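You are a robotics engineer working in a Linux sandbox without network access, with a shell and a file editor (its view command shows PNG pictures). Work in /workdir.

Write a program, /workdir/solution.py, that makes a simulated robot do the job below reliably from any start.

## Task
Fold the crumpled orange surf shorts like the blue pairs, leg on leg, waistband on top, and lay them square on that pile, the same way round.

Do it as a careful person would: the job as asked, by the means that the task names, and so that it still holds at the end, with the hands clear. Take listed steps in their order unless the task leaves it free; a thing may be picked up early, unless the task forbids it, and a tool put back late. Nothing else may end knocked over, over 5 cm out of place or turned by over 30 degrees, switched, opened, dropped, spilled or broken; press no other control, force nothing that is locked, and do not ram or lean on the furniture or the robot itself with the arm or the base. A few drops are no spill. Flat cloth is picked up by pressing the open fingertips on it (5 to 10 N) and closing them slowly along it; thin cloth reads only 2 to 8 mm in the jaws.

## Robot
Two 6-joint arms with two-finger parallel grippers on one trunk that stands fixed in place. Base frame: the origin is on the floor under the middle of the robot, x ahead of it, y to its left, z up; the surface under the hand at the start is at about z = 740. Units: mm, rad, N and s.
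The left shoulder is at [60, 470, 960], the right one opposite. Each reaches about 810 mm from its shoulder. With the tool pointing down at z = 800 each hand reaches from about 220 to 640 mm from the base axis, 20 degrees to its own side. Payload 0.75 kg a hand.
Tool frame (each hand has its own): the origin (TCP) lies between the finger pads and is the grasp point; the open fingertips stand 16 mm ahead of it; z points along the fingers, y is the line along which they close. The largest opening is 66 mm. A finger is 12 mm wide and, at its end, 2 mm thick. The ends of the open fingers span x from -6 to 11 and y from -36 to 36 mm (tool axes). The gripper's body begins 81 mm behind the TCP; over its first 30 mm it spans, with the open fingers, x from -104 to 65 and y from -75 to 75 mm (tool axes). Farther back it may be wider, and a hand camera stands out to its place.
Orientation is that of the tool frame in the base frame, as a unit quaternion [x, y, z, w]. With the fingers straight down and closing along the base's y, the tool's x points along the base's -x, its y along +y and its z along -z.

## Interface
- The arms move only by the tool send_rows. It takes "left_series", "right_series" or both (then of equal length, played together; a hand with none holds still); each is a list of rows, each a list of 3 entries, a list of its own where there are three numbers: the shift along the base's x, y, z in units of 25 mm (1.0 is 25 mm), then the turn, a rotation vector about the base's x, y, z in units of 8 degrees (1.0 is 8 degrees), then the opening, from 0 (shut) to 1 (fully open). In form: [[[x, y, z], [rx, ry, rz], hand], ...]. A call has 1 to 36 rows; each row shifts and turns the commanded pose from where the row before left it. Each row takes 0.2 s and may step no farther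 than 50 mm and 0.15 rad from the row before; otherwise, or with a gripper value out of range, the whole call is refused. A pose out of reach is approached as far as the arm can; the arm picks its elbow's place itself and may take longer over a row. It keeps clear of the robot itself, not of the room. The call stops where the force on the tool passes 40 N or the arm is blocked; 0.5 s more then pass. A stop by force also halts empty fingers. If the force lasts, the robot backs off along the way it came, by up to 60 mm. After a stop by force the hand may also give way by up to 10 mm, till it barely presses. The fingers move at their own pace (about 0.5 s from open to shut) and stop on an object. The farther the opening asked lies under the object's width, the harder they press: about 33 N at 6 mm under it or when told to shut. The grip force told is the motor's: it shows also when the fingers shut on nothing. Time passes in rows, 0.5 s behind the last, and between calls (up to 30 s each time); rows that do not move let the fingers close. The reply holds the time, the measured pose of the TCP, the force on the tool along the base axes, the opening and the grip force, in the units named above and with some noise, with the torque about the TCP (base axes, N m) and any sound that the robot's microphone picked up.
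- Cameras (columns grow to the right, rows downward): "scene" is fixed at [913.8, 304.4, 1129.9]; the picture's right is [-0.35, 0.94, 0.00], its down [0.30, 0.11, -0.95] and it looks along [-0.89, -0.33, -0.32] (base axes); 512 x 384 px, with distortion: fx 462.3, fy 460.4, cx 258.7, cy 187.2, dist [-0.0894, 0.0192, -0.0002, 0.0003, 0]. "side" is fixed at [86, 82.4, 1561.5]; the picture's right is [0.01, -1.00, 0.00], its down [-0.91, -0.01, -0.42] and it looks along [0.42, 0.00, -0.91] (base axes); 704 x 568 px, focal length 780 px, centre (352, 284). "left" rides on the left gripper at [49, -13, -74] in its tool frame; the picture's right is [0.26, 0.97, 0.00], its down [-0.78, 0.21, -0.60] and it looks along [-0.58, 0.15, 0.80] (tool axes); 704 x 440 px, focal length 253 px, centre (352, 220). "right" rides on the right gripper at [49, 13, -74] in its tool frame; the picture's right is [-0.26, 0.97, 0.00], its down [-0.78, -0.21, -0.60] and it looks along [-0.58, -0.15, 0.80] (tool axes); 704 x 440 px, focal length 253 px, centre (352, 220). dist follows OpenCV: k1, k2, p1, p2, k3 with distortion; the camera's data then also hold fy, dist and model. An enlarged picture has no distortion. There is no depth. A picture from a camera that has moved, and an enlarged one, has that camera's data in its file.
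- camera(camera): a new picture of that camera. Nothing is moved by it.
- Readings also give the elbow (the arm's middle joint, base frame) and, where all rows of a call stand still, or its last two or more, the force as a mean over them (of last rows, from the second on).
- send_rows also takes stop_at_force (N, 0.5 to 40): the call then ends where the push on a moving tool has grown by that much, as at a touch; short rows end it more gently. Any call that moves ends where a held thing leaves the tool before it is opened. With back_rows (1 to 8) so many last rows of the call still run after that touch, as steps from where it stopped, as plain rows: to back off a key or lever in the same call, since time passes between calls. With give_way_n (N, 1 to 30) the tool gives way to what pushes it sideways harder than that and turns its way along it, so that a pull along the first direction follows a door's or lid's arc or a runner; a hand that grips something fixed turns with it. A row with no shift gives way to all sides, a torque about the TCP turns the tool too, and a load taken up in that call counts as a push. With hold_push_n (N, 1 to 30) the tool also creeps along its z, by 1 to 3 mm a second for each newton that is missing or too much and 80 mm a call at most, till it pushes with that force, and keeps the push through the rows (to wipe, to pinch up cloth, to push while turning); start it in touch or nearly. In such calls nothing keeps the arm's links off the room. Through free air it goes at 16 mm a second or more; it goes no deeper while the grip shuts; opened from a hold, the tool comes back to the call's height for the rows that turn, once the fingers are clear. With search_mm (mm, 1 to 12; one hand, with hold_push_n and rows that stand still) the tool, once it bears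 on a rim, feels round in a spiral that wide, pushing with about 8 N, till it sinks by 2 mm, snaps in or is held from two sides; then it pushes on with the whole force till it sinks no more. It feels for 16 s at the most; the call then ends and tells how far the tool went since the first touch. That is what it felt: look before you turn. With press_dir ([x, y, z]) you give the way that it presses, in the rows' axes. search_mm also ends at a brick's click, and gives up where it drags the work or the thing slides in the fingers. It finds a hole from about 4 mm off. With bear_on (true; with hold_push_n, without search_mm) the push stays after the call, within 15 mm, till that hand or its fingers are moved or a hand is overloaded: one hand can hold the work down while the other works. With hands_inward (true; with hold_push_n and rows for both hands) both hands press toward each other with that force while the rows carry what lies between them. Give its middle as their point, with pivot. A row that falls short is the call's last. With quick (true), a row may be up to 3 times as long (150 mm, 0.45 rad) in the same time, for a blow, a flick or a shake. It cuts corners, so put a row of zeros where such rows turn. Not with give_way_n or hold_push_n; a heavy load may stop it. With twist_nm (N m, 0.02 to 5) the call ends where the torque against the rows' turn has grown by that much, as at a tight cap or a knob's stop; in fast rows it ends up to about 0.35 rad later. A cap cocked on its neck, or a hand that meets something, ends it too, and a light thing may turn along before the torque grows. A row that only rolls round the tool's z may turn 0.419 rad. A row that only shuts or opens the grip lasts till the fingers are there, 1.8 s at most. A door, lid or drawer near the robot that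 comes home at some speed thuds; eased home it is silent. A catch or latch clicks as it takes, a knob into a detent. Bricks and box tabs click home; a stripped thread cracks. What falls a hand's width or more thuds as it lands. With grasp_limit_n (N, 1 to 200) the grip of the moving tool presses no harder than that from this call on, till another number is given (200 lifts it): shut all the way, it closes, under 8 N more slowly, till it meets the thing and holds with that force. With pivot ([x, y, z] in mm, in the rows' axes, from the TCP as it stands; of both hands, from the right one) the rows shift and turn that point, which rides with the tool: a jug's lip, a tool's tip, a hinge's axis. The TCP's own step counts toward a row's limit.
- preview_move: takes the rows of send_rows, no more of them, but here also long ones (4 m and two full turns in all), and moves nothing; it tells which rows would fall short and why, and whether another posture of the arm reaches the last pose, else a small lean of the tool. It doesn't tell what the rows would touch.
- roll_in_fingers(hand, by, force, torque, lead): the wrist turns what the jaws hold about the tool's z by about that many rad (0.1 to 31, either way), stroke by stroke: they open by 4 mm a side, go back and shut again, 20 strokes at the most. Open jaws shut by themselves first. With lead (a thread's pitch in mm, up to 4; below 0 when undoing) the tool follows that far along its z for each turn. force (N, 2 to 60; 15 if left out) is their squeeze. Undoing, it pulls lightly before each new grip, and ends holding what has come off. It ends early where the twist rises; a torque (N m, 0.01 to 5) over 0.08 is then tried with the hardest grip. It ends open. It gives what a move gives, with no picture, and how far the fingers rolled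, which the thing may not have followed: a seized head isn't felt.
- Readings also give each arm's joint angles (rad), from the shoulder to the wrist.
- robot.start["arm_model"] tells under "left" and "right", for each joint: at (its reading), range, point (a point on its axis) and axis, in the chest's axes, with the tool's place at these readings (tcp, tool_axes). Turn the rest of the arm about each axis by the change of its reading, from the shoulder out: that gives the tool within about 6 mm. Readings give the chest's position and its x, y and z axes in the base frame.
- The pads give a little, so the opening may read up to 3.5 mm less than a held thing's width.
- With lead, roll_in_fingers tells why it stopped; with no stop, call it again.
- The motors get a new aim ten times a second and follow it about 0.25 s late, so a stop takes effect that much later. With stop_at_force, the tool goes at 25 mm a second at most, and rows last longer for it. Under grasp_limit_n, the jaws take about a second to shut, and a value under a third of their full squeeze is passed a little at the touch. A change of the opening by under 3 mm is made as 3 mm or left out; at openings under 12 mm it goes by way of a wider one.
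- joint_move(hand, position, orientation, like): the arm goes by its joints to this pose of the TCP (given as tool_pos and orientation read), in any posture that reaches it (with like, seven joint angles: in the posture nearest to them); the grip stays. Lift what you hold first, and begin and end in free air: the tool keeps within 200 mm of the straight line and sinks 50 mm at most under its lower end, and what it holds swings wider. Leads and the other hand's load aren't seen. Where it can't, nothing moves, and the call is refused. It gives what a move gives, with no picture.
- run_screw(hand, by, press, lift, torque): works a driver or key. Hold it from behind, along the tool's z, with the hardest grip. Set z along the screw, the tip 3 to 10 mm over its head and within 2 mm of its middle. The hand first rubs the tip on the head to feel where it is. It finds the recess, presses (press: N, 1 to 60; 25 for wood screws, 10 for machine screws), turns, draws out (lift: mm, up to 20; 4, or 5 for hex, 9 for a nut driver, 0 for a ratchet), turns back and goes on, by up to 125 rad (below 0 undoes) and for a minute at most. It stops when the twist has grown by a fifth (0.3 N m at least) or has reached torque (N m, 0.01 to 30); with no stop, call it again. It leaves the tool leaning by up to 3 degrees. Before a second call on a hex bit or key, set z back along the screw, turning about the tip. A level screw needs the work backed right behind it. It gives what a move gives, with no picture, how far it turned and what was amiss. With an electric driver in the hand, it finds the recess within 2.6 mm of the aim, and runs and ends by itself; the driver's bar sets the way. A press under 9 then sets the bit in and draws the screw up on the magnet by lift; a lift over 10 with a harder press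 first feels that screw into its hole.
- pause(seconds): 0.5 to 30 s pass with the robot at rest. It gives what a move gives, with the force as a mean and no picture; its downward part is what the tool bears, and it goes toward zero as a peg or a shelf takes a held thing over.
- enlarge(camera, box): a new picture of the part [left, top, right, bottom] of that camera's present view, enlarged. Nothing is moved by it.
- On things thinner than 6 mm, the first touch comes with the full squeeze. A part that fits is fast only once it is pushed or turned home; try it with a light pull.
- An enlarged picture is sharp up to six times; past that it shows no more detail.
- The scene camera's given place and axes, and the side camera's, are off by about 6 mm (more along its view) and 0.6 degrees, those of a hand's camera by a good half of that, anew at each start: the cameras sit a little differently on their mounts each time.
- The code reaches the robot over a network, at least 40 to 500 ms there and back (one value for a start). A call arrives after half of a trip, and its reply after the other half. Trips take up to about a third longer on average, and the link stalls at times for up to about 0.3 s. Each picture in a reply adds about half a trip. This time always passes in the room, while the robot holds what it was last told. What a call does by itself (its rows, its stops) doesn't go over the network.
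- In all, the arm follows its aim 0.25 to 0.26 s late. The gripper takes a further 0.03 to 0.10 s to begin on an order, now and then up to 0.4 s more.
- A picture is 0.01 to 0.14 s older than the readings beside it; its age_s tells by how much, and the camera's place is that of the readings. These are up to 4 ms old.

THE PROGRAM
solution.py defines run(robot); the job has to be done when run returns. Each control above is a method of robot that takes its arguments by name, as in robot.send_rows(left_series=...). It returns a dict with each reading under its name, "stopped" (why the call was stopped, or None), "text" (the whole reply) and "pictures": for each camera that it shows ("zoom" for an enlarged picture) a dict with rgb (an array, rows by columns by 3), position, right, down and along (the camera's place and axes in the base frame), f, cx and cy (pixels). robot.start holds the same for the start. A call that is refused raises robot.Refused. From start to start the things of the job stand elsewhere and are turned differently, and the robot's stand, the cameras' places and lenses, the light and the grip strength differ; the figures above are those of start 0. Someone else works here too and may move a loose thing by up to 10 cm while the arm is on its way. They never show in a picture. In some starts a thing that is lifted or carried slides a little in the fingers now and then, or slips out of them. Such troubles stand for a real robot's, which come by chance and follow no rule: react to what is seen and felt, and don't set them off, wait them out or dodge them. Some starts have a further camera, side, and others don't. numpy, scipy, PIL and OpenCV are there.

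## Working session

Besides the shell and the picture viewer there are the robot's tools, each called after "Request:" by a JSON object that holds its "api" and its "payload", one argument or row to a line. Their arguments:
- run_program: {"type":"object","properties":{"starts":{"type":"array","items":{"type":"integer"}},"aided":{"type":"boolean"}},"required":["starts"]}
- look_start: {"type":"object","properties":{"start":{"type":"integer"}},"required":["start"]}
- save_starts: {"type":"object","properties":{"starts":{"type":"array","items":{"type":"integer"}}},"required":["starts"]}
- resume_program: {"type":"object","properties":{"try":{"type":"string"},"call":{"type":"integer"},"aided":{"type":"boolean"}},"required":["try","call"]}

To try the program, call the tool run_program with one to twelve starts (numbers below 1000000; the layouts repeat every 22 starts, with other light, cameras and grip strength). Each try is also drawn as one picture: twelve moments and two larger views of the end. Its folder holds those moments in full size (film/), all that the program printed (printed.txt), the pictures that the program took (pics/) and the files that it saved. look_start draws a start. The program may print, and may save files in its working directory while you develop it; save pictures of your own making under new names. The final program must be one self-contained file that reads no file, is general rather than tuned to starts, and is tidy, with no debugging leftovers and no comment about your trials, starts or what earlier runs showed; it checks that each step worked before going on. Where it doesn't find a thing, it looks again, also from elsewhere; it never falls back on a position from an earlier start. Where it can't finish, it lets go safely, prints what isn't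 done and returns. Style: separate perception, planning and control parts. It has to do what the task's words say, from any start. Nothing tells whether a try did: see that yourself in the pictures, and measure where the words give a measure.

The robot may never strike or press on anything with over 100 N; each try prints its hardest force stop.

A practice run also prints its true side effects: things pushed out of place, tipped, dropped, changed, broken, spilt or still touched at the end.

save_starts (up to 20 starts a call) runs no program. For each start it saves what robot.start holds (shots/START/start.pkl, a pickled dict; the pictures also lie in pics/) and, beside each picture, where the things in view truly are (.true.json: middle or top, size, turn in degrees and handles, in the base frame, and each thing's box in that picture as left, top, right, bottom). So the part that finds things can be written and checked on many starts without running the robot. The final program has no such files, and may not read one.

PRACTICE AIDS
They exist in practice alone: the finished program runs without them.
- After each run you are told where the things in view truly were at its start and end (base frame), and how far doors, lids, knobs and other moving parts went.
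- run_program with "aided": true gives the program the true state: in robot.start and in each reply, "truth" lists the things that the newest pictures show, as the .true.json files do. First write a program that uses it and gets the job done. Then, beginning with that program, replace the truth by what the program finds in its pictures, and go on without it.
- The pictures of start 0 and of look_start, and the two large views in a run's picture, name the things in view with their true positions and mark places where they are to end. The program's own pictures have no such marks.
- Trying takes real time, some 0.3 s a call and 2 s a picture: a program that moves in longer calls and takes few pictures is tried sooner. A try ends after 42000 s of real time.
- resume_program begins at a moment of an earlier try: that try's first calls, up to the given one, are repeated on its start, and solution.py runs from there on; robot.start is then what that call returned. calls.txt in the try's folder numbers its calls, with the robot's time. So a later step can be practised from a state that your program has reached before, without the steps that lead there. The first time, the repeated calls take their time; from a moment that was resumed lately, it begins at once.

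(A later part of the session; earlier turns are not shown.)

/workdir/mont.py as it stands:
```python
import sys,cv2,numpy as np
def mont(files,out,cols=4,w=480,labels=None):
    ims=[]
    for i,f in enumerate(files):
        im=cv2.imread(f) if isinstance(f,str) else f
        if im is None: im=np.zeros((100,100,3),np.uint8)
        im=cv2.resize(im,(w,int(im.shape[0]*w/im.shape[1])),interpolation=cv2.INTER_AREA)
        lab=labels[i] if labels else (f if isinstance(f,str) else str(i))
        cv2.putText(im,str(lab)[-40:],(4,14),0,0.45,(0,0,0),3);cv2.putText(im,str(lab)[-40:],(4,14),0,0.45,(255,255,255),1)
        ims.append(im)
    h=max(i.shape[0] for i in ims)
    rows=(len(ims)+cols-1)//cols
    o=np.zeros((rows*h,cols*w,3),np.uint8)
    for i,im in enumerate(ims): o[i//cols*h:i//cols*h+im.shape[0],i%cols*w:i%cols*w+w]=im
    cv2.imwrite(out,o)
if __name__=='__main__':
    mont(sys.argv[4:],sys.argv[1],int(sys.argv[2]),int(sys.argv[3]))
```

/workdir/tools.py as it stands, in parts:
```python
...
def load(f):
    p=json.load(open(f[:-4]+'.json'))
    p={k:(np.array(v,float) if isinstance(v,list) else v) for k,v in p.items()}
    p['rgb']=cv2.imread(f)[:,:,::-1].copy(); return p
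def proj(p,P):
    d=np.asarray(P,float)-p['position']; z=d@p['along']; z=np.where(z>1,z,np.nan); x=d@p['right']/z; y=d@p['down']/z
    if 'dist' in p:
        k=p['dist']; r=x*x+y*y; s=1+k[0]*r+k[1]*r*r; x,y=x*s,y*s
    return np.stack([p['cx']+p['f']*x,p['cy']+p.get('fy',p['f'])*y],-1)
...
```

Request:
{"api": "run_program", "payload": {
  "starts": [0,7,16,21],
  "aided": true
}}

```text
start 0: the program ran to its end; ended at 31 s after 16 calls; force stops 1, the hardest at 44 N; side effects: none; picture: runs/006_start0/film.png
truly, at the start (base frame, mm): orange surf shorts middle [443.0, 123.0, 767.0], its own corners (two of the hem, then the upper outer ends) [[492.0, 92.0, 741.0], [467.0, 214.0, 741.0], [479.0, 158.0, 753.0], [531.0, 136.0, 741.0]], the middle of its top edge [446.0, 265.0, 773.0], 24% lying open; folded blue shorts middle [436.0, -410.0, 764.0], turned -89.0 degrees; folded blue shorts middle [428.0, -413.0, 748.0], turned -91.0 degrees
truly, at the end (base frame, mm): orange surf shorts middle [444.0, 128.0, 764.0], its own corners (two of the hem, then the upper outer ends) [[404.0, 116.0, 742.0], [533.0, 252.0, 742.0], [463.0, 179.0, 764.0], [531.0, 235.0, 762.0]], the middle of its top edge [396.0, 265.0, 781.0], 24% lying open; folded blue shorts middle [436.0, -410.0, 764.0], turned -89.0 degrees; folded blue shorts middle [428.0, -413.0, 748.0], turned -91.0 degrees; shallow washing basket middle [770.0, 550.0, 775.0], turned -90.0 degrees
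ed as far as the arm can': 'row 9 (row 9: the arm is stretched; short by 45.0 mm and 0.052 rad)'}
rows 12 wall 63739
up t=16.6 stop=None
   l p=[ 458.8  233.  1055.1] err=[ -11.2    2.6 -144.9] rot=[13.7  2.  -4.9] F=[-0.2, -1.5, -4.0] op=8.3 gf=15.8
   r p=[ 430.6   19.5 1010. ] err=[ -39.4    9.9 -190. ] rot=[-12.6   3.7  -4.1] F=[3.9, 5.6, -0.8] op=5.8 gf=21.1
   {'name': 'orange surf shorts', 'centre': [456.0, 143.0, 999.0], 'corners': [[381.0, 10.0, 957.0], [431.0, -5.0, 1009.0], [559.0, 190.0, 911.0], [462.0, 269.0, 1066.0]], 'top_z': 1114.0, 'own_corners': [[427.0, 141.0, 803.0], [481.0, 246.0, 920.0], [487.0, 199.0, 1038.0], [507.0, 214.0, 973.0]], 'lies_open': 0.14, 'neck': [462.0, 269.0, 1066.0]}
STOPPED stopped in row 13 (right hand): the force on the tool passed its limit at 44 N (the readings are from after the stop); the commanded pose is now the measured one
{'stops so far': '1, the hardest at 44 N', 'stopped in row 13 (right hand)': 'the force on the tool passed its limit at 44 N (the readings are from after the stop); the commanded pose is now the measured one'}
rows 16 wall 63869
down t=21.2 stop=stopped in row 13 (right hand): the force on the tool passed its limit at 44 N (the readings are from after the stop); the commanded pose is now the measured one
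   l p=[395.6 234.5 758.1] err=[ 95.6   4.1 -16.9] rot=[ 4.3 -0.6 -2.5] F=[-1.9, 1.6, 4.4] op=7.7 gf=13.3
   r p=[412.4  18.2 765.1] err=[112.4   8.6  -9.9] rot=[ 2.6 -5.3 -8.5] F=[2.7, 4.9, 3.0] op=5.8 gf=21.1
   {'name': 'orange surf shorts', 'centre': [441.0, 128.0, 763.0], 'corners': [[337.0, 177.0, 750.0], [420.0, -31.0, 748.0], [610.0, 103.0, 758.0], [540.0, 256.0, 747.0]], 'top_z': 810.0, 'own_corners': [[404.0, 118.0, 741.0], [529.0, 252.0, 741.0], [461.0, 175.0, 764.0], [526.0, 236.0, 761.0]], 'lies_open': 0.22, 'neck': [398.0, 257.0, 790.0]}
{'stops so far': '1, the hardest at 44 N'}
rows 11 wall 64052
off t=29.5 stop=None
   l p=[ 427.3  451.1 1024.4] err=[ 97.3   1.1 -25.6] rot=[ 4.4  2.  -2. ] F=[0.7, -0.6, -2.4] op=65.8 gf=0.1
   r p=[ 416.5 -237.5 1041.1] err=[116.5  12.5  -8.9] rot=[-2.4 -6.3 -7.5] F=[4.0, 2.6, 0.2] op=65.8 gf=0.0
   {'name': 'orange surf shorts', 'centre': [444.0, 128.0, 764.0], 'corners': [[377.0, 258.0, 745.0], [429.0, -36.0, 748.0], [616.0, 107.0, 754.0], [543.0, 257.0, 746.0]], 'top_z': 808.0, 'own_corners': [[404.0, 116.0, 742.0], [533.0, 252.0, 742.0], [463.0, 179.0, 764.0], [531.0, 235.0, 762.0]], 'lies_open': 0.24, 'neck': [396.0, 265.0, 781.0]}

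start 7: the program ran to its end; ended at 23 s after 16 calls; force stops 1, the hardest at 61 N; side effects: none; picture: runs/006_start7/film.png
truly, at the start (base frame, mm): orange surf shorts middle [488.0, 18.0, 767.0], its own corners (two of the hem, then the upper outer ends) [[536.0, -14.0, 741.0], [515.0, 108.0, 741.0], [525.0, 51.0, 753.0], [576.0, 28.0, 741.0]], the middle of its top edge [496.0, 160.0, 773.0], 24% lying open; folded blue shorts middle [436.0, -410.0, 764.0], turned -89.0 degrees; folded blue shorts middle [428.0, -413.0, 748.0], turned -91.0 degrees
truly, at the end (base frame, mm): orange surf shorts middle [403.0, 75.0, 762.0], its own corners (two of the hem, then the upper outer ends) [[514.0, -11.0, 741.0], [435.0, 198.0, 741.0], [405.0, 139.0, 779.0], [456.0, 151.0, 754.0]], the middle of its top edge [346.0, 220.0, 787.0], 31% lying open; folded blue shorts middle [436.0, -410.0, 764.0], turned -89.0 degrees; folded blue shorts middle [428.0, -413.0, 748.0], turned -91.0 degrees
approached as far as the arm can': 'row 12 (row 12: the arm is stretched; short by 25.0 mm and 0.052 rad)'}
rows 14 wall 63596
up t=12.6 stop=None
   l p=[ 483.5  172.5 1194.3] err=[ 13.5 -24.8 -95.7] rot=[11.3 -0.6 -2.6] F=[-5.5, 0.0, -7.7] op=7.8 gf=23.6
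   r p=[ 466.3   16.5 1068.3] err=[ -3.7 -26.2 -64.9] rot=[-7.4  1.4 -2.8] F=[-2.1, -0.6, 1.9] op=3.4 gf=9.0
   {'name': 'orange surf shorts', 'centre': [495.0, 119.0, 1095.0], 'corners': [[396.0, -1.0, 922.0], [457.0, -25.0, 878.0], [594.0, 185.0, 976.0], [496.0, 215.0, 1054.0]], 'top_z': 1244.0, 'own_corners': [[519.0, 88.0, 798.0], [482.0, 180.0, 1062.0], [517.0, 157.0, 1181.0], [522.0, 173.0, 1116.0]], 'lies_open': 0.12, 'neck': [486.0, 205.0, 1196.0]}
STOPPED stopped in row 16 (left hand): the force on the tool passed its limit at 61 N (the readings are from after the stop); the commanded pose is now the measured one
{'stops so far': '1, the hardest at 61 N', 'stopped in row 16 (left hand)': 'the force on the tool passed its limit at 61 N (the readings are from after the stop); the commanded pose is now the measured one'}
rows 16 wall 63758
down t=18.1 stop=stopped in row 16 (left hand): the force on the tool passed its limit at 61 N (the readings are from after the stop); the commanded pose is now the measured one
   l p=[351.6 194.7 759.2] err=[ 51.6 -35.7 -15.8] rot=[ 6.8 -2.1 -2.2] F=[-0.9, 1.8, 3.5] op=7.4 gf=22.4
   r p=[341.9 -26.2 757.6] err=[ 41.9 -35.8 -17.4] rot=[-3.1 -2.2 -4.8] F=[-0.5, 1.1, 3.8] op=3.4 gf=9.0
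   {'name': 'orange surf shorts', 'centre': [402.0, 75.0, 762.0], 'corners': [[283.0, 142.0, 759.0], [339.0, -113.0, 742.0], [574.0, -52.0, 774.0], [431.0, 209.0, 743.0]], 'top_z': 817.0, 'own_corners': [[514.0, -11.0, 741.0], [432.0, 197.0, 741.0], [402.0, 137.0, 775.0], [454.0, 151.0, 756.0]], 'lies_open': 0.3, 'neck': [350.0, 211.0, 791.0]}
{'stops so far': '1, the hardest at 61 N'}
rows 11 wall 63814
off t=21.6 stop=None
   l p=[ 382.8  411.5 1029.5] err=[ 52.8 -38.5 -20.5] rot=[ 7.4  1.2 -1.6] F=[-0.4, 0.2, -2.4] op=65.5 gf=0.0
   r p=[ 346.6 -284.2 1031.1] err=[ 46.6 -34.2 -18.9] rot=[-5.3  0.7 -4.3] F=[0.1, -1.6, -2.5] op=66.0 gf=0.0
   {'name': 'orange surf shorts', 'centre': [403.0, 75.0, 762.0], 'corners': [[276.0, 137.0, 755.0], [340.0, -113.0, 742.0], [582.0, -56.0, 771.0], [435.0, 210.0, 743.0]], 'top_z': 819.0, 'own_corners': [[514.0, -11.0, 741.0], [435.0, 198.0, 741.0], [405.0, 139.0, 779.0], [456.0, 151.0, 754.0]], 'lies_open': 0.31, 'neck': [346.0, 220.0, 787.0]}

start 16: the program ran to its end; ended at 17 s after 10 calls; force stops 0; side effects: none; picture: runs/006_start16/film.png
truly, at the start (base frame, mm): orange surf shorts middle [455.0, 94.0, 767.0], its own corners (two of the hem, then the upper outer ends) [[507.0, 70.0, 741.0], [468.0, 187.0, 741.0], [487.0, 133.0, 753.0], [541.0, 117.0, 741.0]], the middle of its top edge [441.0, 236.0, 773.0], 24% lying open; folded blue shorts middle [436.0, -410.0, 764.0], turned -89.0 degrees; folded blue shorts middle [428.0, -413.0, 748.0], turned -91.0 degrees
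truly, at the end (base frame, mm): orange surf shorts middle [517.0, 231.0, 756.0], its own corners (two of the hem, then the upper outer ends) [[432.0, -27.0, 755.0], [571.0, 77.0, 741.0], [561.0, 272.0, 761.0], [578.0, 281.0, 795.0]], the middle of its top edge [544.0, 422.0, 769.0], 35% lying open; folded blue shorts middle [436.0, -410.0, 764.0], turned -89.0 degrees; folded blue shorts middle [428.0, -413.0, 748.0], turned -91.0 degrees
l 63308
rows 19 wall 63443
shut t=5.2 stop=None
   l p=[440.5 208.7 766.8] err=[  3.4 -11.3  16.8] rot=[-1.9 -2.2 -0.8] F=[-1.6, -1.3, 16.3] op=8.3 gf=15.7
   r p=[ 301.3 -247.4 1053.8] err=[1.3 2.6 3.8] rot=[0.6 1.3 0.1] F=[2.9, 2.6, 1.2] op=65.9 gf=0.0
   {'name': 'orange surf shorts', 'centre': [455.0, 101.0, 761.0], 'corners': [[312.0, 24.0, 743.0], [603.0, -25.0, 749.0], [622.0, 80.0, 745.0], [407.0, 241.0, 750.0]], 'top_z': 805.0, 'own_corners': [[507.0, 70.0, 741.0], [472.0, 184.0, 741.0], [491.0, 134.0, 751.0], [541.0, 116.0, 741.0]], 'lies_open': 0.24, 'neck': [444.0, 215.0, 758.0]}
{'left hand out of reach, approached as far as the arm can': 'row 16 (row 16: the arm is stretched; short by 21.0 mm and 0.07 rad)'}
rows 16 wall 63524
up t=9.2 stop=None
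   l p=[ 502.2    0.3 1260.2] err=[  2.2   0.3 -39.8] rot=[2.8 5.4 1.1] F=[-0.9, -1.0, -2.8] op=6.4 gf=10.0
   r p=[ 301.1 -247.9 1053.5] err=[1.1 2.1 3.5] rot=[0.6 1.3 0.1] F=[2.5, 2.7, 0.8] op=65.9 gf=0.1
   {'name': 'orange surf shorts', 'centre': [511.0, -20.0, 1007.0], 'corners': [[396.0, 1.0, 838.0], [474.0, -156.0, 859.0], [570.0, -91.0, 1036.0], [532.0, 95.0, 894.0]], 'top_z': 1274.0, 'own_corners': [[487.0, -120.0, 768.0], [542.0, 39.0, 743.0], [504.0, -84.0, 1092.0], [594.0, 6.0, 1144.0]], 'lies_open': 0.11, 'neck': [512.0, -5.0, 1251.0]}
rows 16 wall 63619
down t=13.7 stop=None
   l p=[528.9 424.7 772.9] err=[-11.1   4.7 -17.1] rot=[1.4 1.2 2.6] F=[-5.1, -1.4, 2.1] op=6.3 gf=10.5
   r p=[ 301.  -248.4 1053.4] err=[1.  1.6 3.4] rot=[0.6 1.3 0.1] F=[2.1, 2.9, 0.5] op=65.9 gf=0.1
   {'name': 'orange surf shorts', 'centre': [517.0, 232.0, 756.0], 'corners': [[399.0, 9.0, 753.0], [584.0, 25.0, 746.0], [583.0, 415.0, 748.0], [526.0, 449.0, 771.0]], 'top_z': 803.0, 'own_corners': [[433.0, -27.0, 755.0], [571.0, 77.0, 741.0], [561.0, 273.0, 761.0], [578.0, 282.0, 795.0]], 'lies_open': 0.35, 'neck': [531.0, 421.0, 762.0]}
rows 10 wall 63675
off t=16.5 stop=None
   l p=[ 329.1  457.8 1034.6] err=[ -0.9   7.8 -15.4] rot=[1.8 2.  1.9] F=[2.8, 1.3, 1.4] op=65.7 gf=0.1
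   r p=[ 300.9 -248.6 1053.4] err=[0.9 1.4 3.4] rot=[0.4 1.3 0.1] F=[2.1, 2.7, -0.2] op=65.9 gf=0.0
   {'name': 'orange surf shorts', 'centre': [517.0, 231.0, 756.0], 'corners': [[398.0, 9.0, 753.0], [583.0, 25.0, 746.0], [587.0, 414.0, 747.0], [528.0, 446.0, 758.0]], 'top_z': 803.0, 'own_corners': [[432.0, -27.0, 755.0], [571.0, 77.0, 741.0], [561.0, 272.0, 761.0], [578.0, 281.0, 795.0]], 'lies_open': 0.35, 'neck': [544.0, 422.0, 769.0]}

start 21: the program ran to its end; ended at 26 s after 10 calls; force stops 0; side effects: none; picture: runs/006_start21/film.png
truly, at the start (base frame, mm): orange surf shorts middle [482.0, 81.0, 767.0], its own corners (two of the hem, then the upper outer ends) [[515.0, 34.0, 741.0], [541.0, 155.0, 741.0], [529.0, 99.0, 753.0], [568.0, 58.0, 741.0]], the middle of its top edge [542.0, 210.0, 773.0], 24% lying open; folded blue shorts middle [436.0, -360.0, 764.0], turned -89.0 degrees; folded blue shorts middle [428.0, -363.0, 748.0], turned -91.0 degrees
truly, at the end (base frame, mm): orange surf shorts middle [537.0, 208.0, 757.0], its own corners (two of the hem, then the upper outer ends) [[574.0, 3.0, 741.0], [495.0, 30.0, 741.0], [547.0, 268.0, 741.0], [520.0, 364.0, 741.0]], the middle of its top edge [519.0, 438.0, 753.0], 35% lying open; folded blue shorts middle [436.0, -360.0, 764.0], turned -89.0 degrees; folded blue shorts middle [428.0, -363.0, 748.0], turned -91.0 degrees
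wall 63310
rows 19 wall 63455
shut t=5.5 stop=None
   l p=[533.  189.7 767.7] err=[ 2.4 -9.3 17.7] rot=[-1.6 -1.4 -0.5] F=[-5.9, 1.6, 17.9] op=7.9 gf=19.3
   r p=[ 299.7 -248.2 1052.6] err=[-0.3  1.8  2.6] rot=[0.1 1.3 0.2] F=[2.4, 2.7, 0.3] op=65.9 gf=0.1
   {'name': 'orange surf shorts', 'centre': [486.0, 87.0, 761.0], 'corners': [[326.0, 103.0, 754.0], [548.0, -97.0, 748.0], [619.0, -16.0, 745.0], [518.0, 230.0, 752.0]], 'top_z': 804.0, 'own_corners': [[515.0, 34.0, 741.0], [543.0, 150.0, 741.0], [533.0, 97.0, 751.0], [567.0, 56.0, 741.0]], 'lies_open': 0.24, 'neck': [537.0, 188.0, 756.0]}
rows 19 wall 63547
up t=10.2 stop=None
   l p=[ 506.4   46.3 1287. ] err=[  6.4  -3.7 -13. ] rot=[2.1 1.6 0.6] F=[-6.2, 6.6, -9.0] op=5.0 gf=33.1
   r p=[ 299.5 -248.6 1052.7] err=[-0.5  1.4  2.7] rot=[0.1 1.4 0.2] F=[2.2, 2.4, 0.0] op=65.9 gf=0.1
   {'name': 'orange surf shorts', 'centre': [507.0, 8.0, 1056.0], 'corners': [[403.0, -1.0, 1012.0], [433.0, -138.0, 917.0], [585.0, 51.0, 893.0], [531.0, 137.0, 1049.0]], 'top_z': 1298.0, 'own_corners': [[543.0, 18.0, 803.0], [477.0, 15.0, 798.0], [547.0, 22.0, 1115.0], [477.0, 79.0, 1140.0]], 'lies_open': 0.12, 'neck': [515.0, 37.0, 1280.0]}
rows 16 wall 63645
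down t=14.3 stop=None
   l p=[533.5 413.5 788.2] err=[-6.5 -6.5 -1.8] rot=[ 0.9  0.7 -0.2] F=[-6.7, -0.4, 1.4] op=5.0 gf=32.9
   r p=[ 299.2 -248.7 1052.8] err=[-0.8  1.3  2.8] rot=[0.1 1.4 0.2] F=[1.3, 1.8, 0.5] op=65.9 gf=0.1
   {'name': 'orange surf shorts', 'centre': [537.0, 209.0, 758.0], 'corners': [[424.0, 34.0, 755.0], [607.0, -16.0, 754.0], [582.0, 436.0, 756.0], [537.0, 444.0, 780.0]], 'top_z': 798.0, 'own_corners': [[574.0, 3.0, 741.0], [495.0, 30.0, 741.0], [547.0, 268.0, 741.0], [520.0, 364.0, 741.0]], 'lies_open': 0.34, 'neck': [532.0, 414.0, 776.0]}
rows 22 wall 63795
off t=25.1 stop=None
   l p=[ 331.1  446.9 1049.4] err=[ 1.1 -3.1 -0.6] rot=[-1.   1.6 -0. ] F=[1.1, 0.2, -0.5] op=65.9 gf=0.0
   r p=[ 299.  -249.2 1053. ] err=[-1.   0.8  3. ] rot=[0.1 1.4 0.1] F=[1.0, 0.9, 0.0] op=65.9 gf=0.0
   {'name': 'orange surf shorts', 'centre': [537.0, 208.0, 757.0], 'corners': [[425.0, 34.0, 755.0], [608.0, -16.0, 754.0], [588.0, 450.0, 746.0], [512.0, 432.0, 750.0]], 'top_z': 791.0, 'own_corners': [[574.0, 3.0, 741.0], [495.0, 30.0, 741.0], [547.0, 268.0, 741.0], [520.0, 364.0, 741.0]], 'lies_open': 0.35, 'neck': [519.0, 438.0, 753.0]}
```

```bash
cd /workdir; python3 -c "import time;print(time.time()%100000)"; pkill -f "seq 1 400"; sed -n 60,80p tmp/top.log; for s in 0 7; do R=runs/006_start$s; cat $R/calls.txt | tr '\n' ';'; grep -v "'name'" $R/printed.txt | head -22| cut -c1-250; done; python3 mont.py tmp/m1.png 5 400 $(ls runs/006_start{0,7}/pics/*.png | grep -v 000_);  python3 mont.py tmp/m2.png 4 500 $(ls runs/006_start{16,21}/pics/*.png | grep -v 000_)
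```

```text
64228.571878910065
    4 root       0 -20       0      0      0 I   0.0   0.0   0:00.00 kworker/R+
13:10:07
top - 13:10:07 up 50 min,  0 users,  load average: 0.00, 0.00, 0.00
    1 root      10 -10   69848  16064  10072 S   0.0   0.4   0:10.10 process_a+
    2 root      20   0       0      0      0 S   0.0   0.0   0:00.00 kthreadd
    3 root      20   0       0      0      0 S   0.0   0.0   0:00.00 pool_work+
    4 root       0 -20       0      0      0 I   0.0   0.0   0:00.00 kworker/R+
13:10:27
top - 13:10:27 up 51 min,  0 users,  load average: 0.00, 0.00, 0.00
    1 root      10 -10   69848  16064  10072 S   0.0   0.4   0:10.16 process_a+
    2 root      20   0       0      0      0 S   0.0   0.0   0:00.00 kthreadd
    3 root      20   0       0      0      0 S   0.0   0.0   0:00.00 pool_work+
    4 root       0 -20       0      0      0 I   0.0   0.0   0:00.00 kworker/R+
13:10:48
top - 13:10:48 up 51 min,  0 users,  load average: 0.00, 0.00, 0.00
    1 root      10 -10   69848  16068  10072 S   0.0   0.4   0:10.22 process_a+
    2 root      20   0       0      0      0 S   0.0   0.0   0:00.00 kthreadd
    3 root      20   0       0      0      0 S   0.0   0.0   0:00.00 pool_work+
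    4 root       0 -20       0      0      0 I   0.0   0.0   0:00.00 kworker/R+
13:11:08
top - 13:11:08 up 51 min,  0 users,  load average: 0.00, 0.00, 0.00
1 3.7 s send_rows;2 3.9 s camera;3 4.2 s camera;4 5.6 s send_rows;5 13.9 s send_rows;6 16.6 s send_rows;7 16.8 s camera;8 17.1 s camera;9 17.5 s camera;10 17.8 s camera;11 21.2 s send_rows;12 29.5 s send_rows;13 29.7 s camera;14 30.0 s camera;15 30.3 s camera;16 30.6 s camera;wall 63311
rows 15 wall 63335
near t=3.7 stop=None
   l p=[437.8 239.3 795. ] err=[-0.2  1.3  5. ] rot=[-0.3  1.6  0.3] F=[0.5, -0.7, 1.3] op=65.9 gf=0.3
   r p=[387.2  21.8 795.3] err=[-4.8 -0.2  5.3] rot=[0.4 1.6 0.3] F=[-0.3, 1.1, 0.9] op=65.9 gf=0.0
rows 3 wall 63405
pressed t=5.6 stop=None
   l p=[439.7 238.4 759.7] err=[ 1.7  0.4 11.7] rot=[-0.6  1.   0.3] F=[-2.8, 0.8, 11.3] op=65.8 gf=0.0
   r p=[390.2  25.9 763.3] err=[-1.8  3.9 18.3] rot=[1.4 0.9 0.6] F=[-5.8, -6.7, 13.9] op=65.8 gf=0.1
rows 6 wall 63662
shut t=13.9 stop=None
   l p=[440.5 238.  758.7] err=[2.5 0.  8.7] rot=[-1.   0.8  0.3] F=[0.6, 0.3, 12.4] op=9.0 gf=17.6
   r p=[402.5  23.1 764.5] err=[10.5  1.1 17.5] rot=[ 1.9  0.  -0.3] F=[3.7, 1.9, 10.4] op=7.8 gf=28.1
{'right hand out of reach, approached as far as the arm can': 'row 9 (row 9: the arm is stretched; short by 45.0 mm and 0.052 rad)'}
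rows 12 wall 63739
up t=16.6 stop=None
   l p=[ 458.8  233.  1055.1] err=[ -11.2    2.6 -144.9] rot=[13.7  2.  -4.9] F=[-0.2, -1.5, -4.0] op=8.3 gf=15.8
   r p=[ 430.6   19.5 1010. ] err=[ -39.4    9.9 -190. ] rot=[-12.6   3.7  -4.1] F=[3.9, 5.6, -0.8] op=5.8 gf=21.1
STOPPED stopped in row 13 (right hand): the force on the tool passed its limit at 44 N (the readings are from after the stop); the commanded pose is now the measured one
{'stops so far': '1, the hardest at 44 N', 'stopped in row 13 (right hand)': 'the force on the tool passed its limit at 44 N (the readings are from after the stop); the commanded pose is now the measured one'}
rows 16 wall 63869
down t=21.2 stop=stopped in row 13 (right hand): the force on the tool passed its limit at 44 N (the readings are from after the stop); the commanded pose is now the measured one
1 3.9 s send_rows;2 4.1 s camera;3 4.4 s camera;4 5.8 s send_rows;5 9.4 s send_rows;6 12.6 s send_rows;7 12.8 s camera;8 13.2 s camera;9 13.5 s camera;10 13.8 s camera;11 18.1 s send_rows;12 21.6 s send_rows;13 21.8 s camera;14 22.1 s camera;15 22.5 s camera;16 22.8 s camera;wall 63311
rows 16 wall 63337
near t=3.9 stop=None
   l p=[487.6 135.6 794.5] err=[0.7 2.5 4.5] rot=[-0.5  1.2  0.6] F=[1.8, -0.9, 1.7] op=66.0 gf=0.1
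   r p=[429.5 -82.2 794.4] err=[-3.9 -1.1  4.4] rot=[0.3 1.5 0.1] F=[0.4, 1.3, 1.9] op=66.0 gf=0.1
rows 3 wall 63409
pressed t=5.8 stop=None
   l p=[489.  134.  760.9] err=[ 2.1  0.9 12.9] rot=[-1.1  0.8  0.3] F=[-1.4, 0.8, 12.2] op=66.0 gf=0.0
   r p=[432.4 -80.  758.9] err=[-1.   1.1 13.9] rot=[1.  0.8 0. ] F=[-6.0, -4.9, 13.2] op=65.6 gf=0.0
STOPPED stopped in row 5 (left hand): the held thing left the tool; the commanded pose is now the measured one
{'stopped in row 5 (left hand)': 'the held thing left the tool; the commanded pose is now the measured one'}
rows 6 wall 63510
shut t=9.4 stop=stopped in row 5 (left hand): the held thing left the tool; the commanded pose is now the measured one
   l p=[490.8 132.9 761.2] err=[ 3.9 -0.2 11.2] rot=[-1.3  0.5  0.1] F=[1.8, -0.9, 4.4] op=14.5 gf=2.0
   r p=[438.3 -82.2 757.3] err=[ 4.9 -1.1 10.3] rot=[1.1 0.5 0.1] F=[1.5, 0.9, 2.8] op=12.2 gf=4.3
{'left hand out of reach, approached as far as the arm can': 'row 12 (row 12: the arm is stretched; short by 18.0 mm and 0.035 rad)', 'right hand out of reach, approached as far as the arm can': 'row 12 (row 12: the arm is stretched; short by 25.0 mm
rows 14 wall 63596
up t=12.6 stop=None
   l p=[ 483.5  172.5 1194.3] err=[ 13.5 -24.8 -95.7] rot=[11.3 -0.6 -2.6] F=[-5.5, 0.0, -7.7] op=7.8 gf=23.6
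   r p=[ 466.3   16.5 1068.3] err=[ -3.7 -26.2 -64.9] rot=[-7.4  1.4 -2.8] F=[-2.1, -0.6, 1.9] op=3.4 gf=9.0
STOPPED stopped in row 16 (left hand): the force on the tool passed its limit at 61 N (the readings are from after the stop); the commanded pose is now the measured one
{'stops so far': '1, the hardest at 61 N', 'stopped in row 16 (left hand)': 'the force on the tool passed its limit at 61 N (the readings are from after the stop); the commanded pose is now the measured one'}
```

View /workdir/tmp/m1.png

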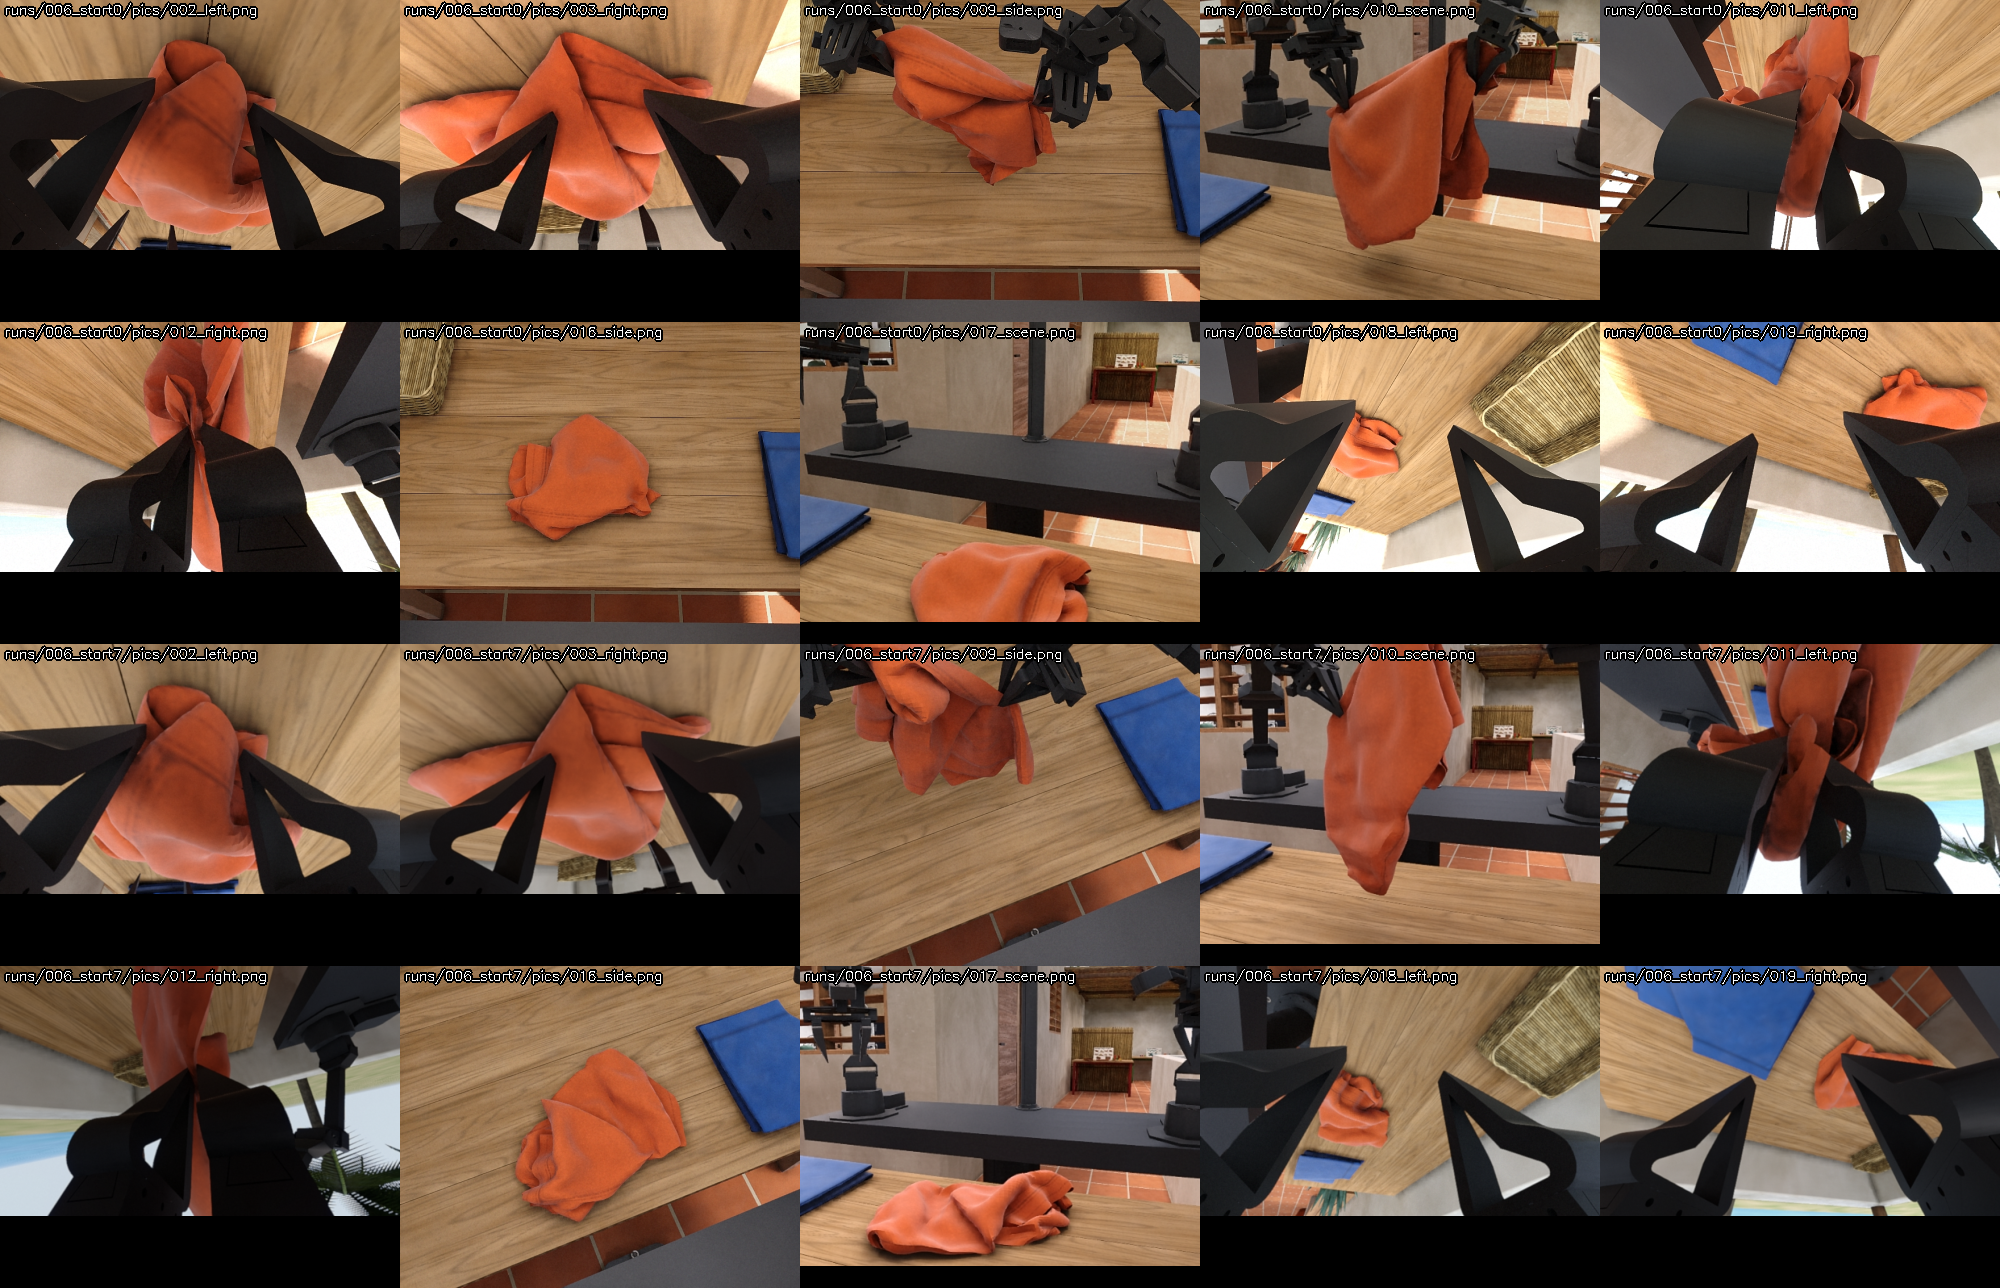

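View /workdir/tmp/m2.png

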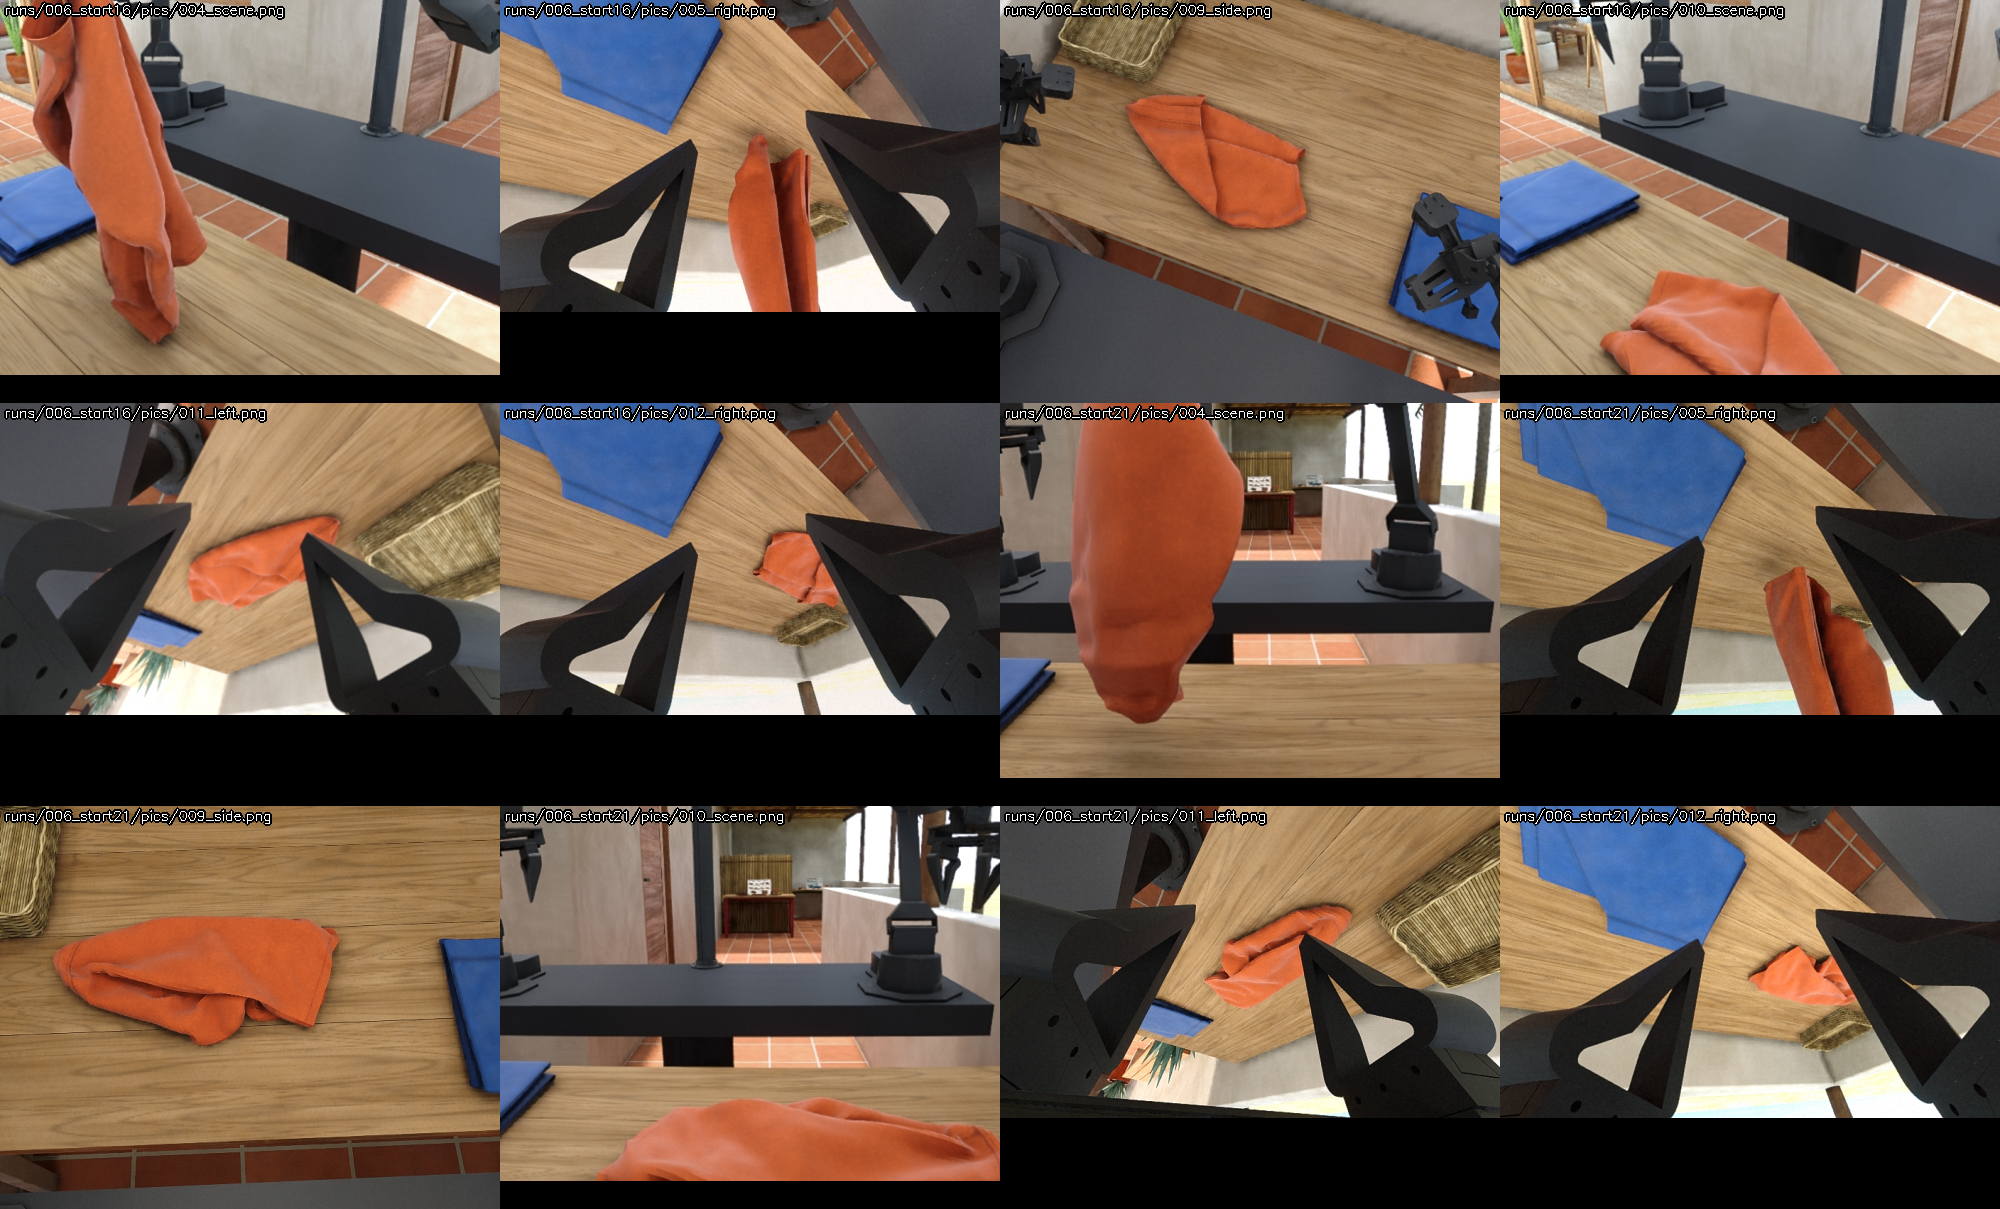

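```bash
cd /workdir; python3 -c "
from tools import *
P='runs/005_start0/pics/'
T=[[519,2,799],[488,173,769],[509,27,1125],[568,137,1170],[490,94,1284],[473.4,98.8,1280.1]]
o=[]
for f,box,s in (('014_side',(200,0,560,340),2.2),('015_scene',(30,0,340,384),2.2),('016_right',(280,60,480,360),3)):
    p=load(P+f+'.png'); im=p['rgb'][box[1]:box[3],box[0]:box[2],::-1]; im=cv2.resize(im,None,fx=s,fy=s,interpolation=cv2.INTER_CUBIC)
    im=(255*(im/255.)**.7).astype(np.uint8)
    for i,t in enumerate(T):
        u=(proj(p,t)-box[:2])*s; cv2.circle(im,tuple(u.astype(int)),4,(255,255,0),1); cv2.putText(im,str(i),tuple(u.astype(int)+5),0,.5,(255,255,0),1)
    o.append(cv2.copyMakeBorder(im,0,900-im.shape[0],0,0,0))
cv2.imwrite('tmp/m1.png',np.hstack(o))
"
```

```text
(no output)
```

View /workdir/tmp/m1.png

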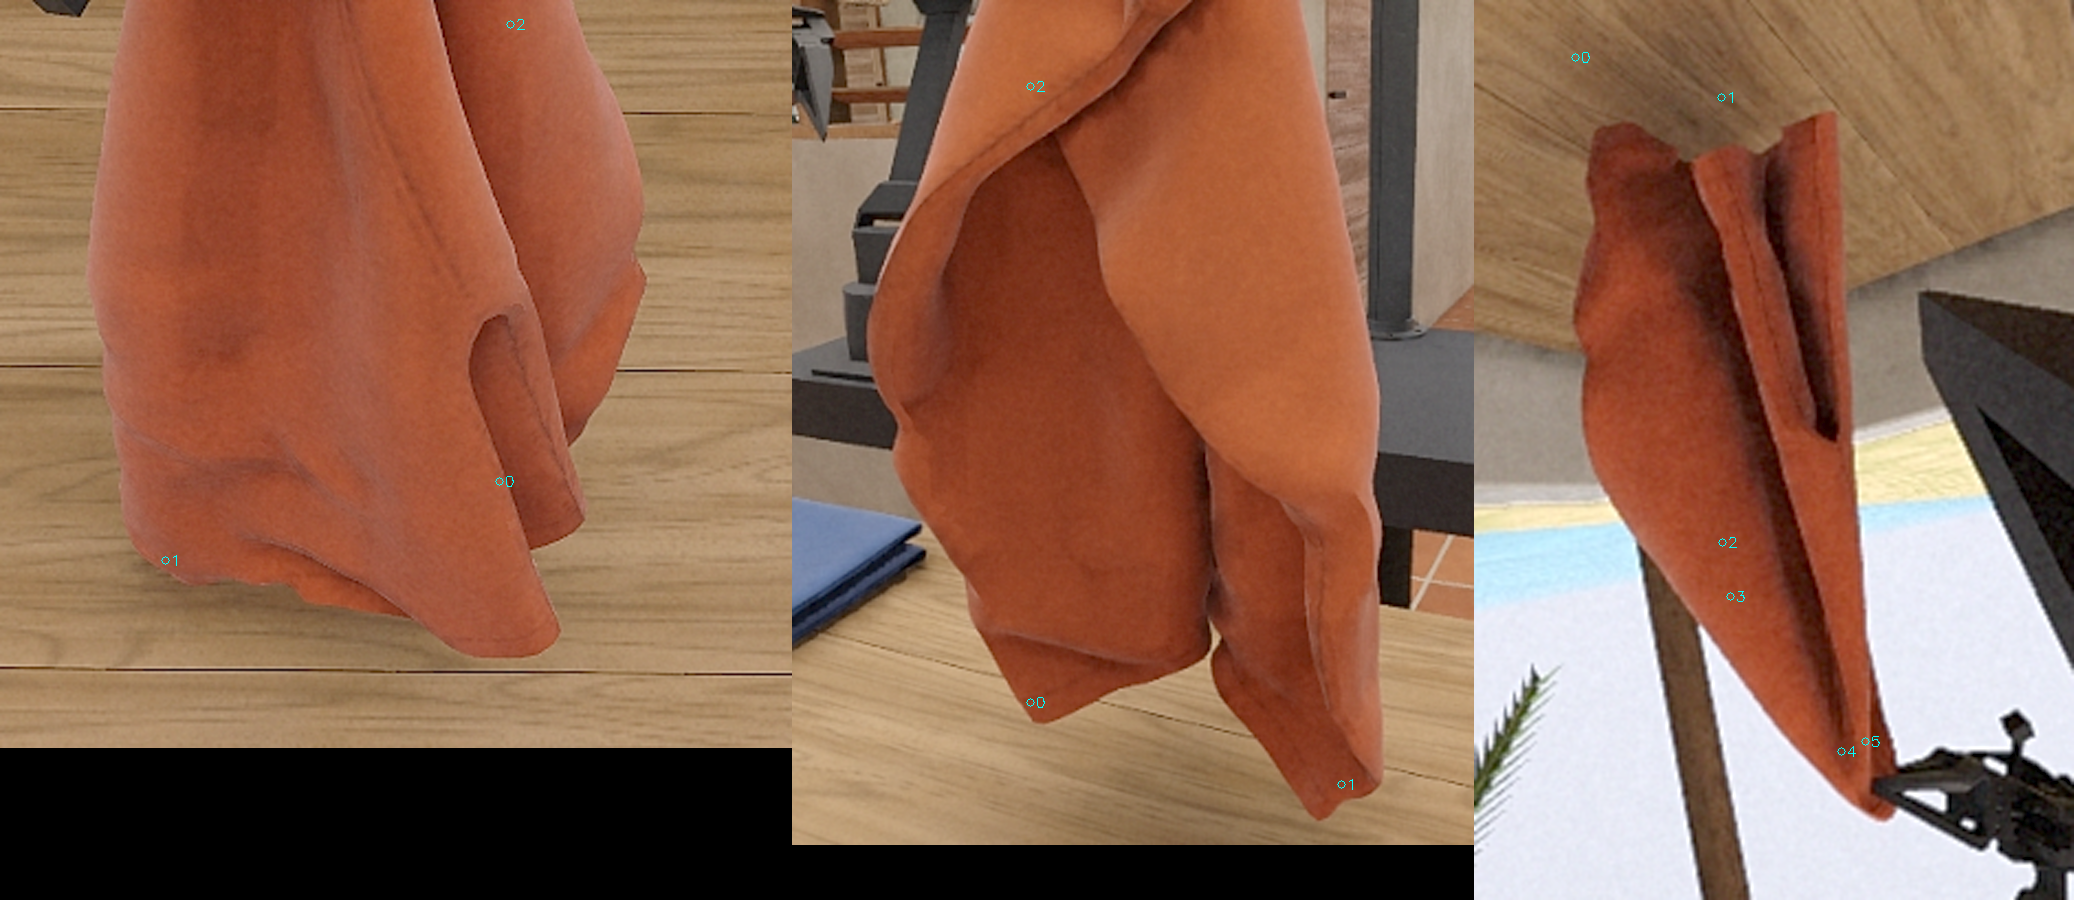

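```bash
cd /workdir; cat >> tools.py <<'E'
def ray(p,u,v):
    d=p['along']+p['right']*(u-p['cx'])/p['f']+p['down']*(v-p['cy'])/p.get('fy',p['f']); return d/np.linalg.norm(d)
def tri(*obs):
    A=np.zeros((3,3));b=np.zeros(3)
    for p,u,v in obs:
        d=ray(p,u,v); M=np.eye(3)-np.outer(d,d); A+=M; b+=M@p['position']
    x=np.linalg.solve(A,b); return x,[round(float(np.linalg.norm(np.cross(x-p['position'],ray(p,u,v)))),1) for p,u,v in obs]
E
python3 -c "
from tools import *
P='runs/005_start0/pics/'
s,c,r=[load(P+f+'.png') for f in ('014_side','015_scene','016_right')]
N=np.array([490,94,1284])
for nm,o in (('crotch',((s,426,142),(r,394,184))),('I1',((s,452,293),(r,395,77))),('I2',((s,465,236),(r,349,92)))):
    x,e=tri(*o); print(nm,x,e,x-N,np.linalg.norm(x-N))
"; for s in 16 21; do grep -h "^up" -A1 runs/006_start$s/printed.txt; done
```

```text
crotch [ 433.8   29.  1045.4] [12.7, 12.7] [ -56.2  -65.  -238.6] 253.58558446365743
I1 [377.1 -10.1 886.5] [10.9, 10.9] [-112.9 -104.1 -397.5] 426.1408036932435
I2 [448.3 -26.1 878.4] [5.7, 5.7] [ -41.7 -120.1 -405.6] 425.0220452858771
up t=9.2 stop=None
   l p=[ 502.2    0.3 1260.2] err=[  2.2   0.3 -39.8] rot=[2.8 5.4 1.1] F=[-0.9, -1.0, -2.8] op=6.4 gf=10.0
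up t=10.2 stop=None
   l p=[ 506.4   46.3 1287. ] err=[  6.4  -3.7 -13. ] rot=[2.1 1.6 0.6] F=[-6.2, 6.6, -9.0] op=5.0 gf=33.1
```

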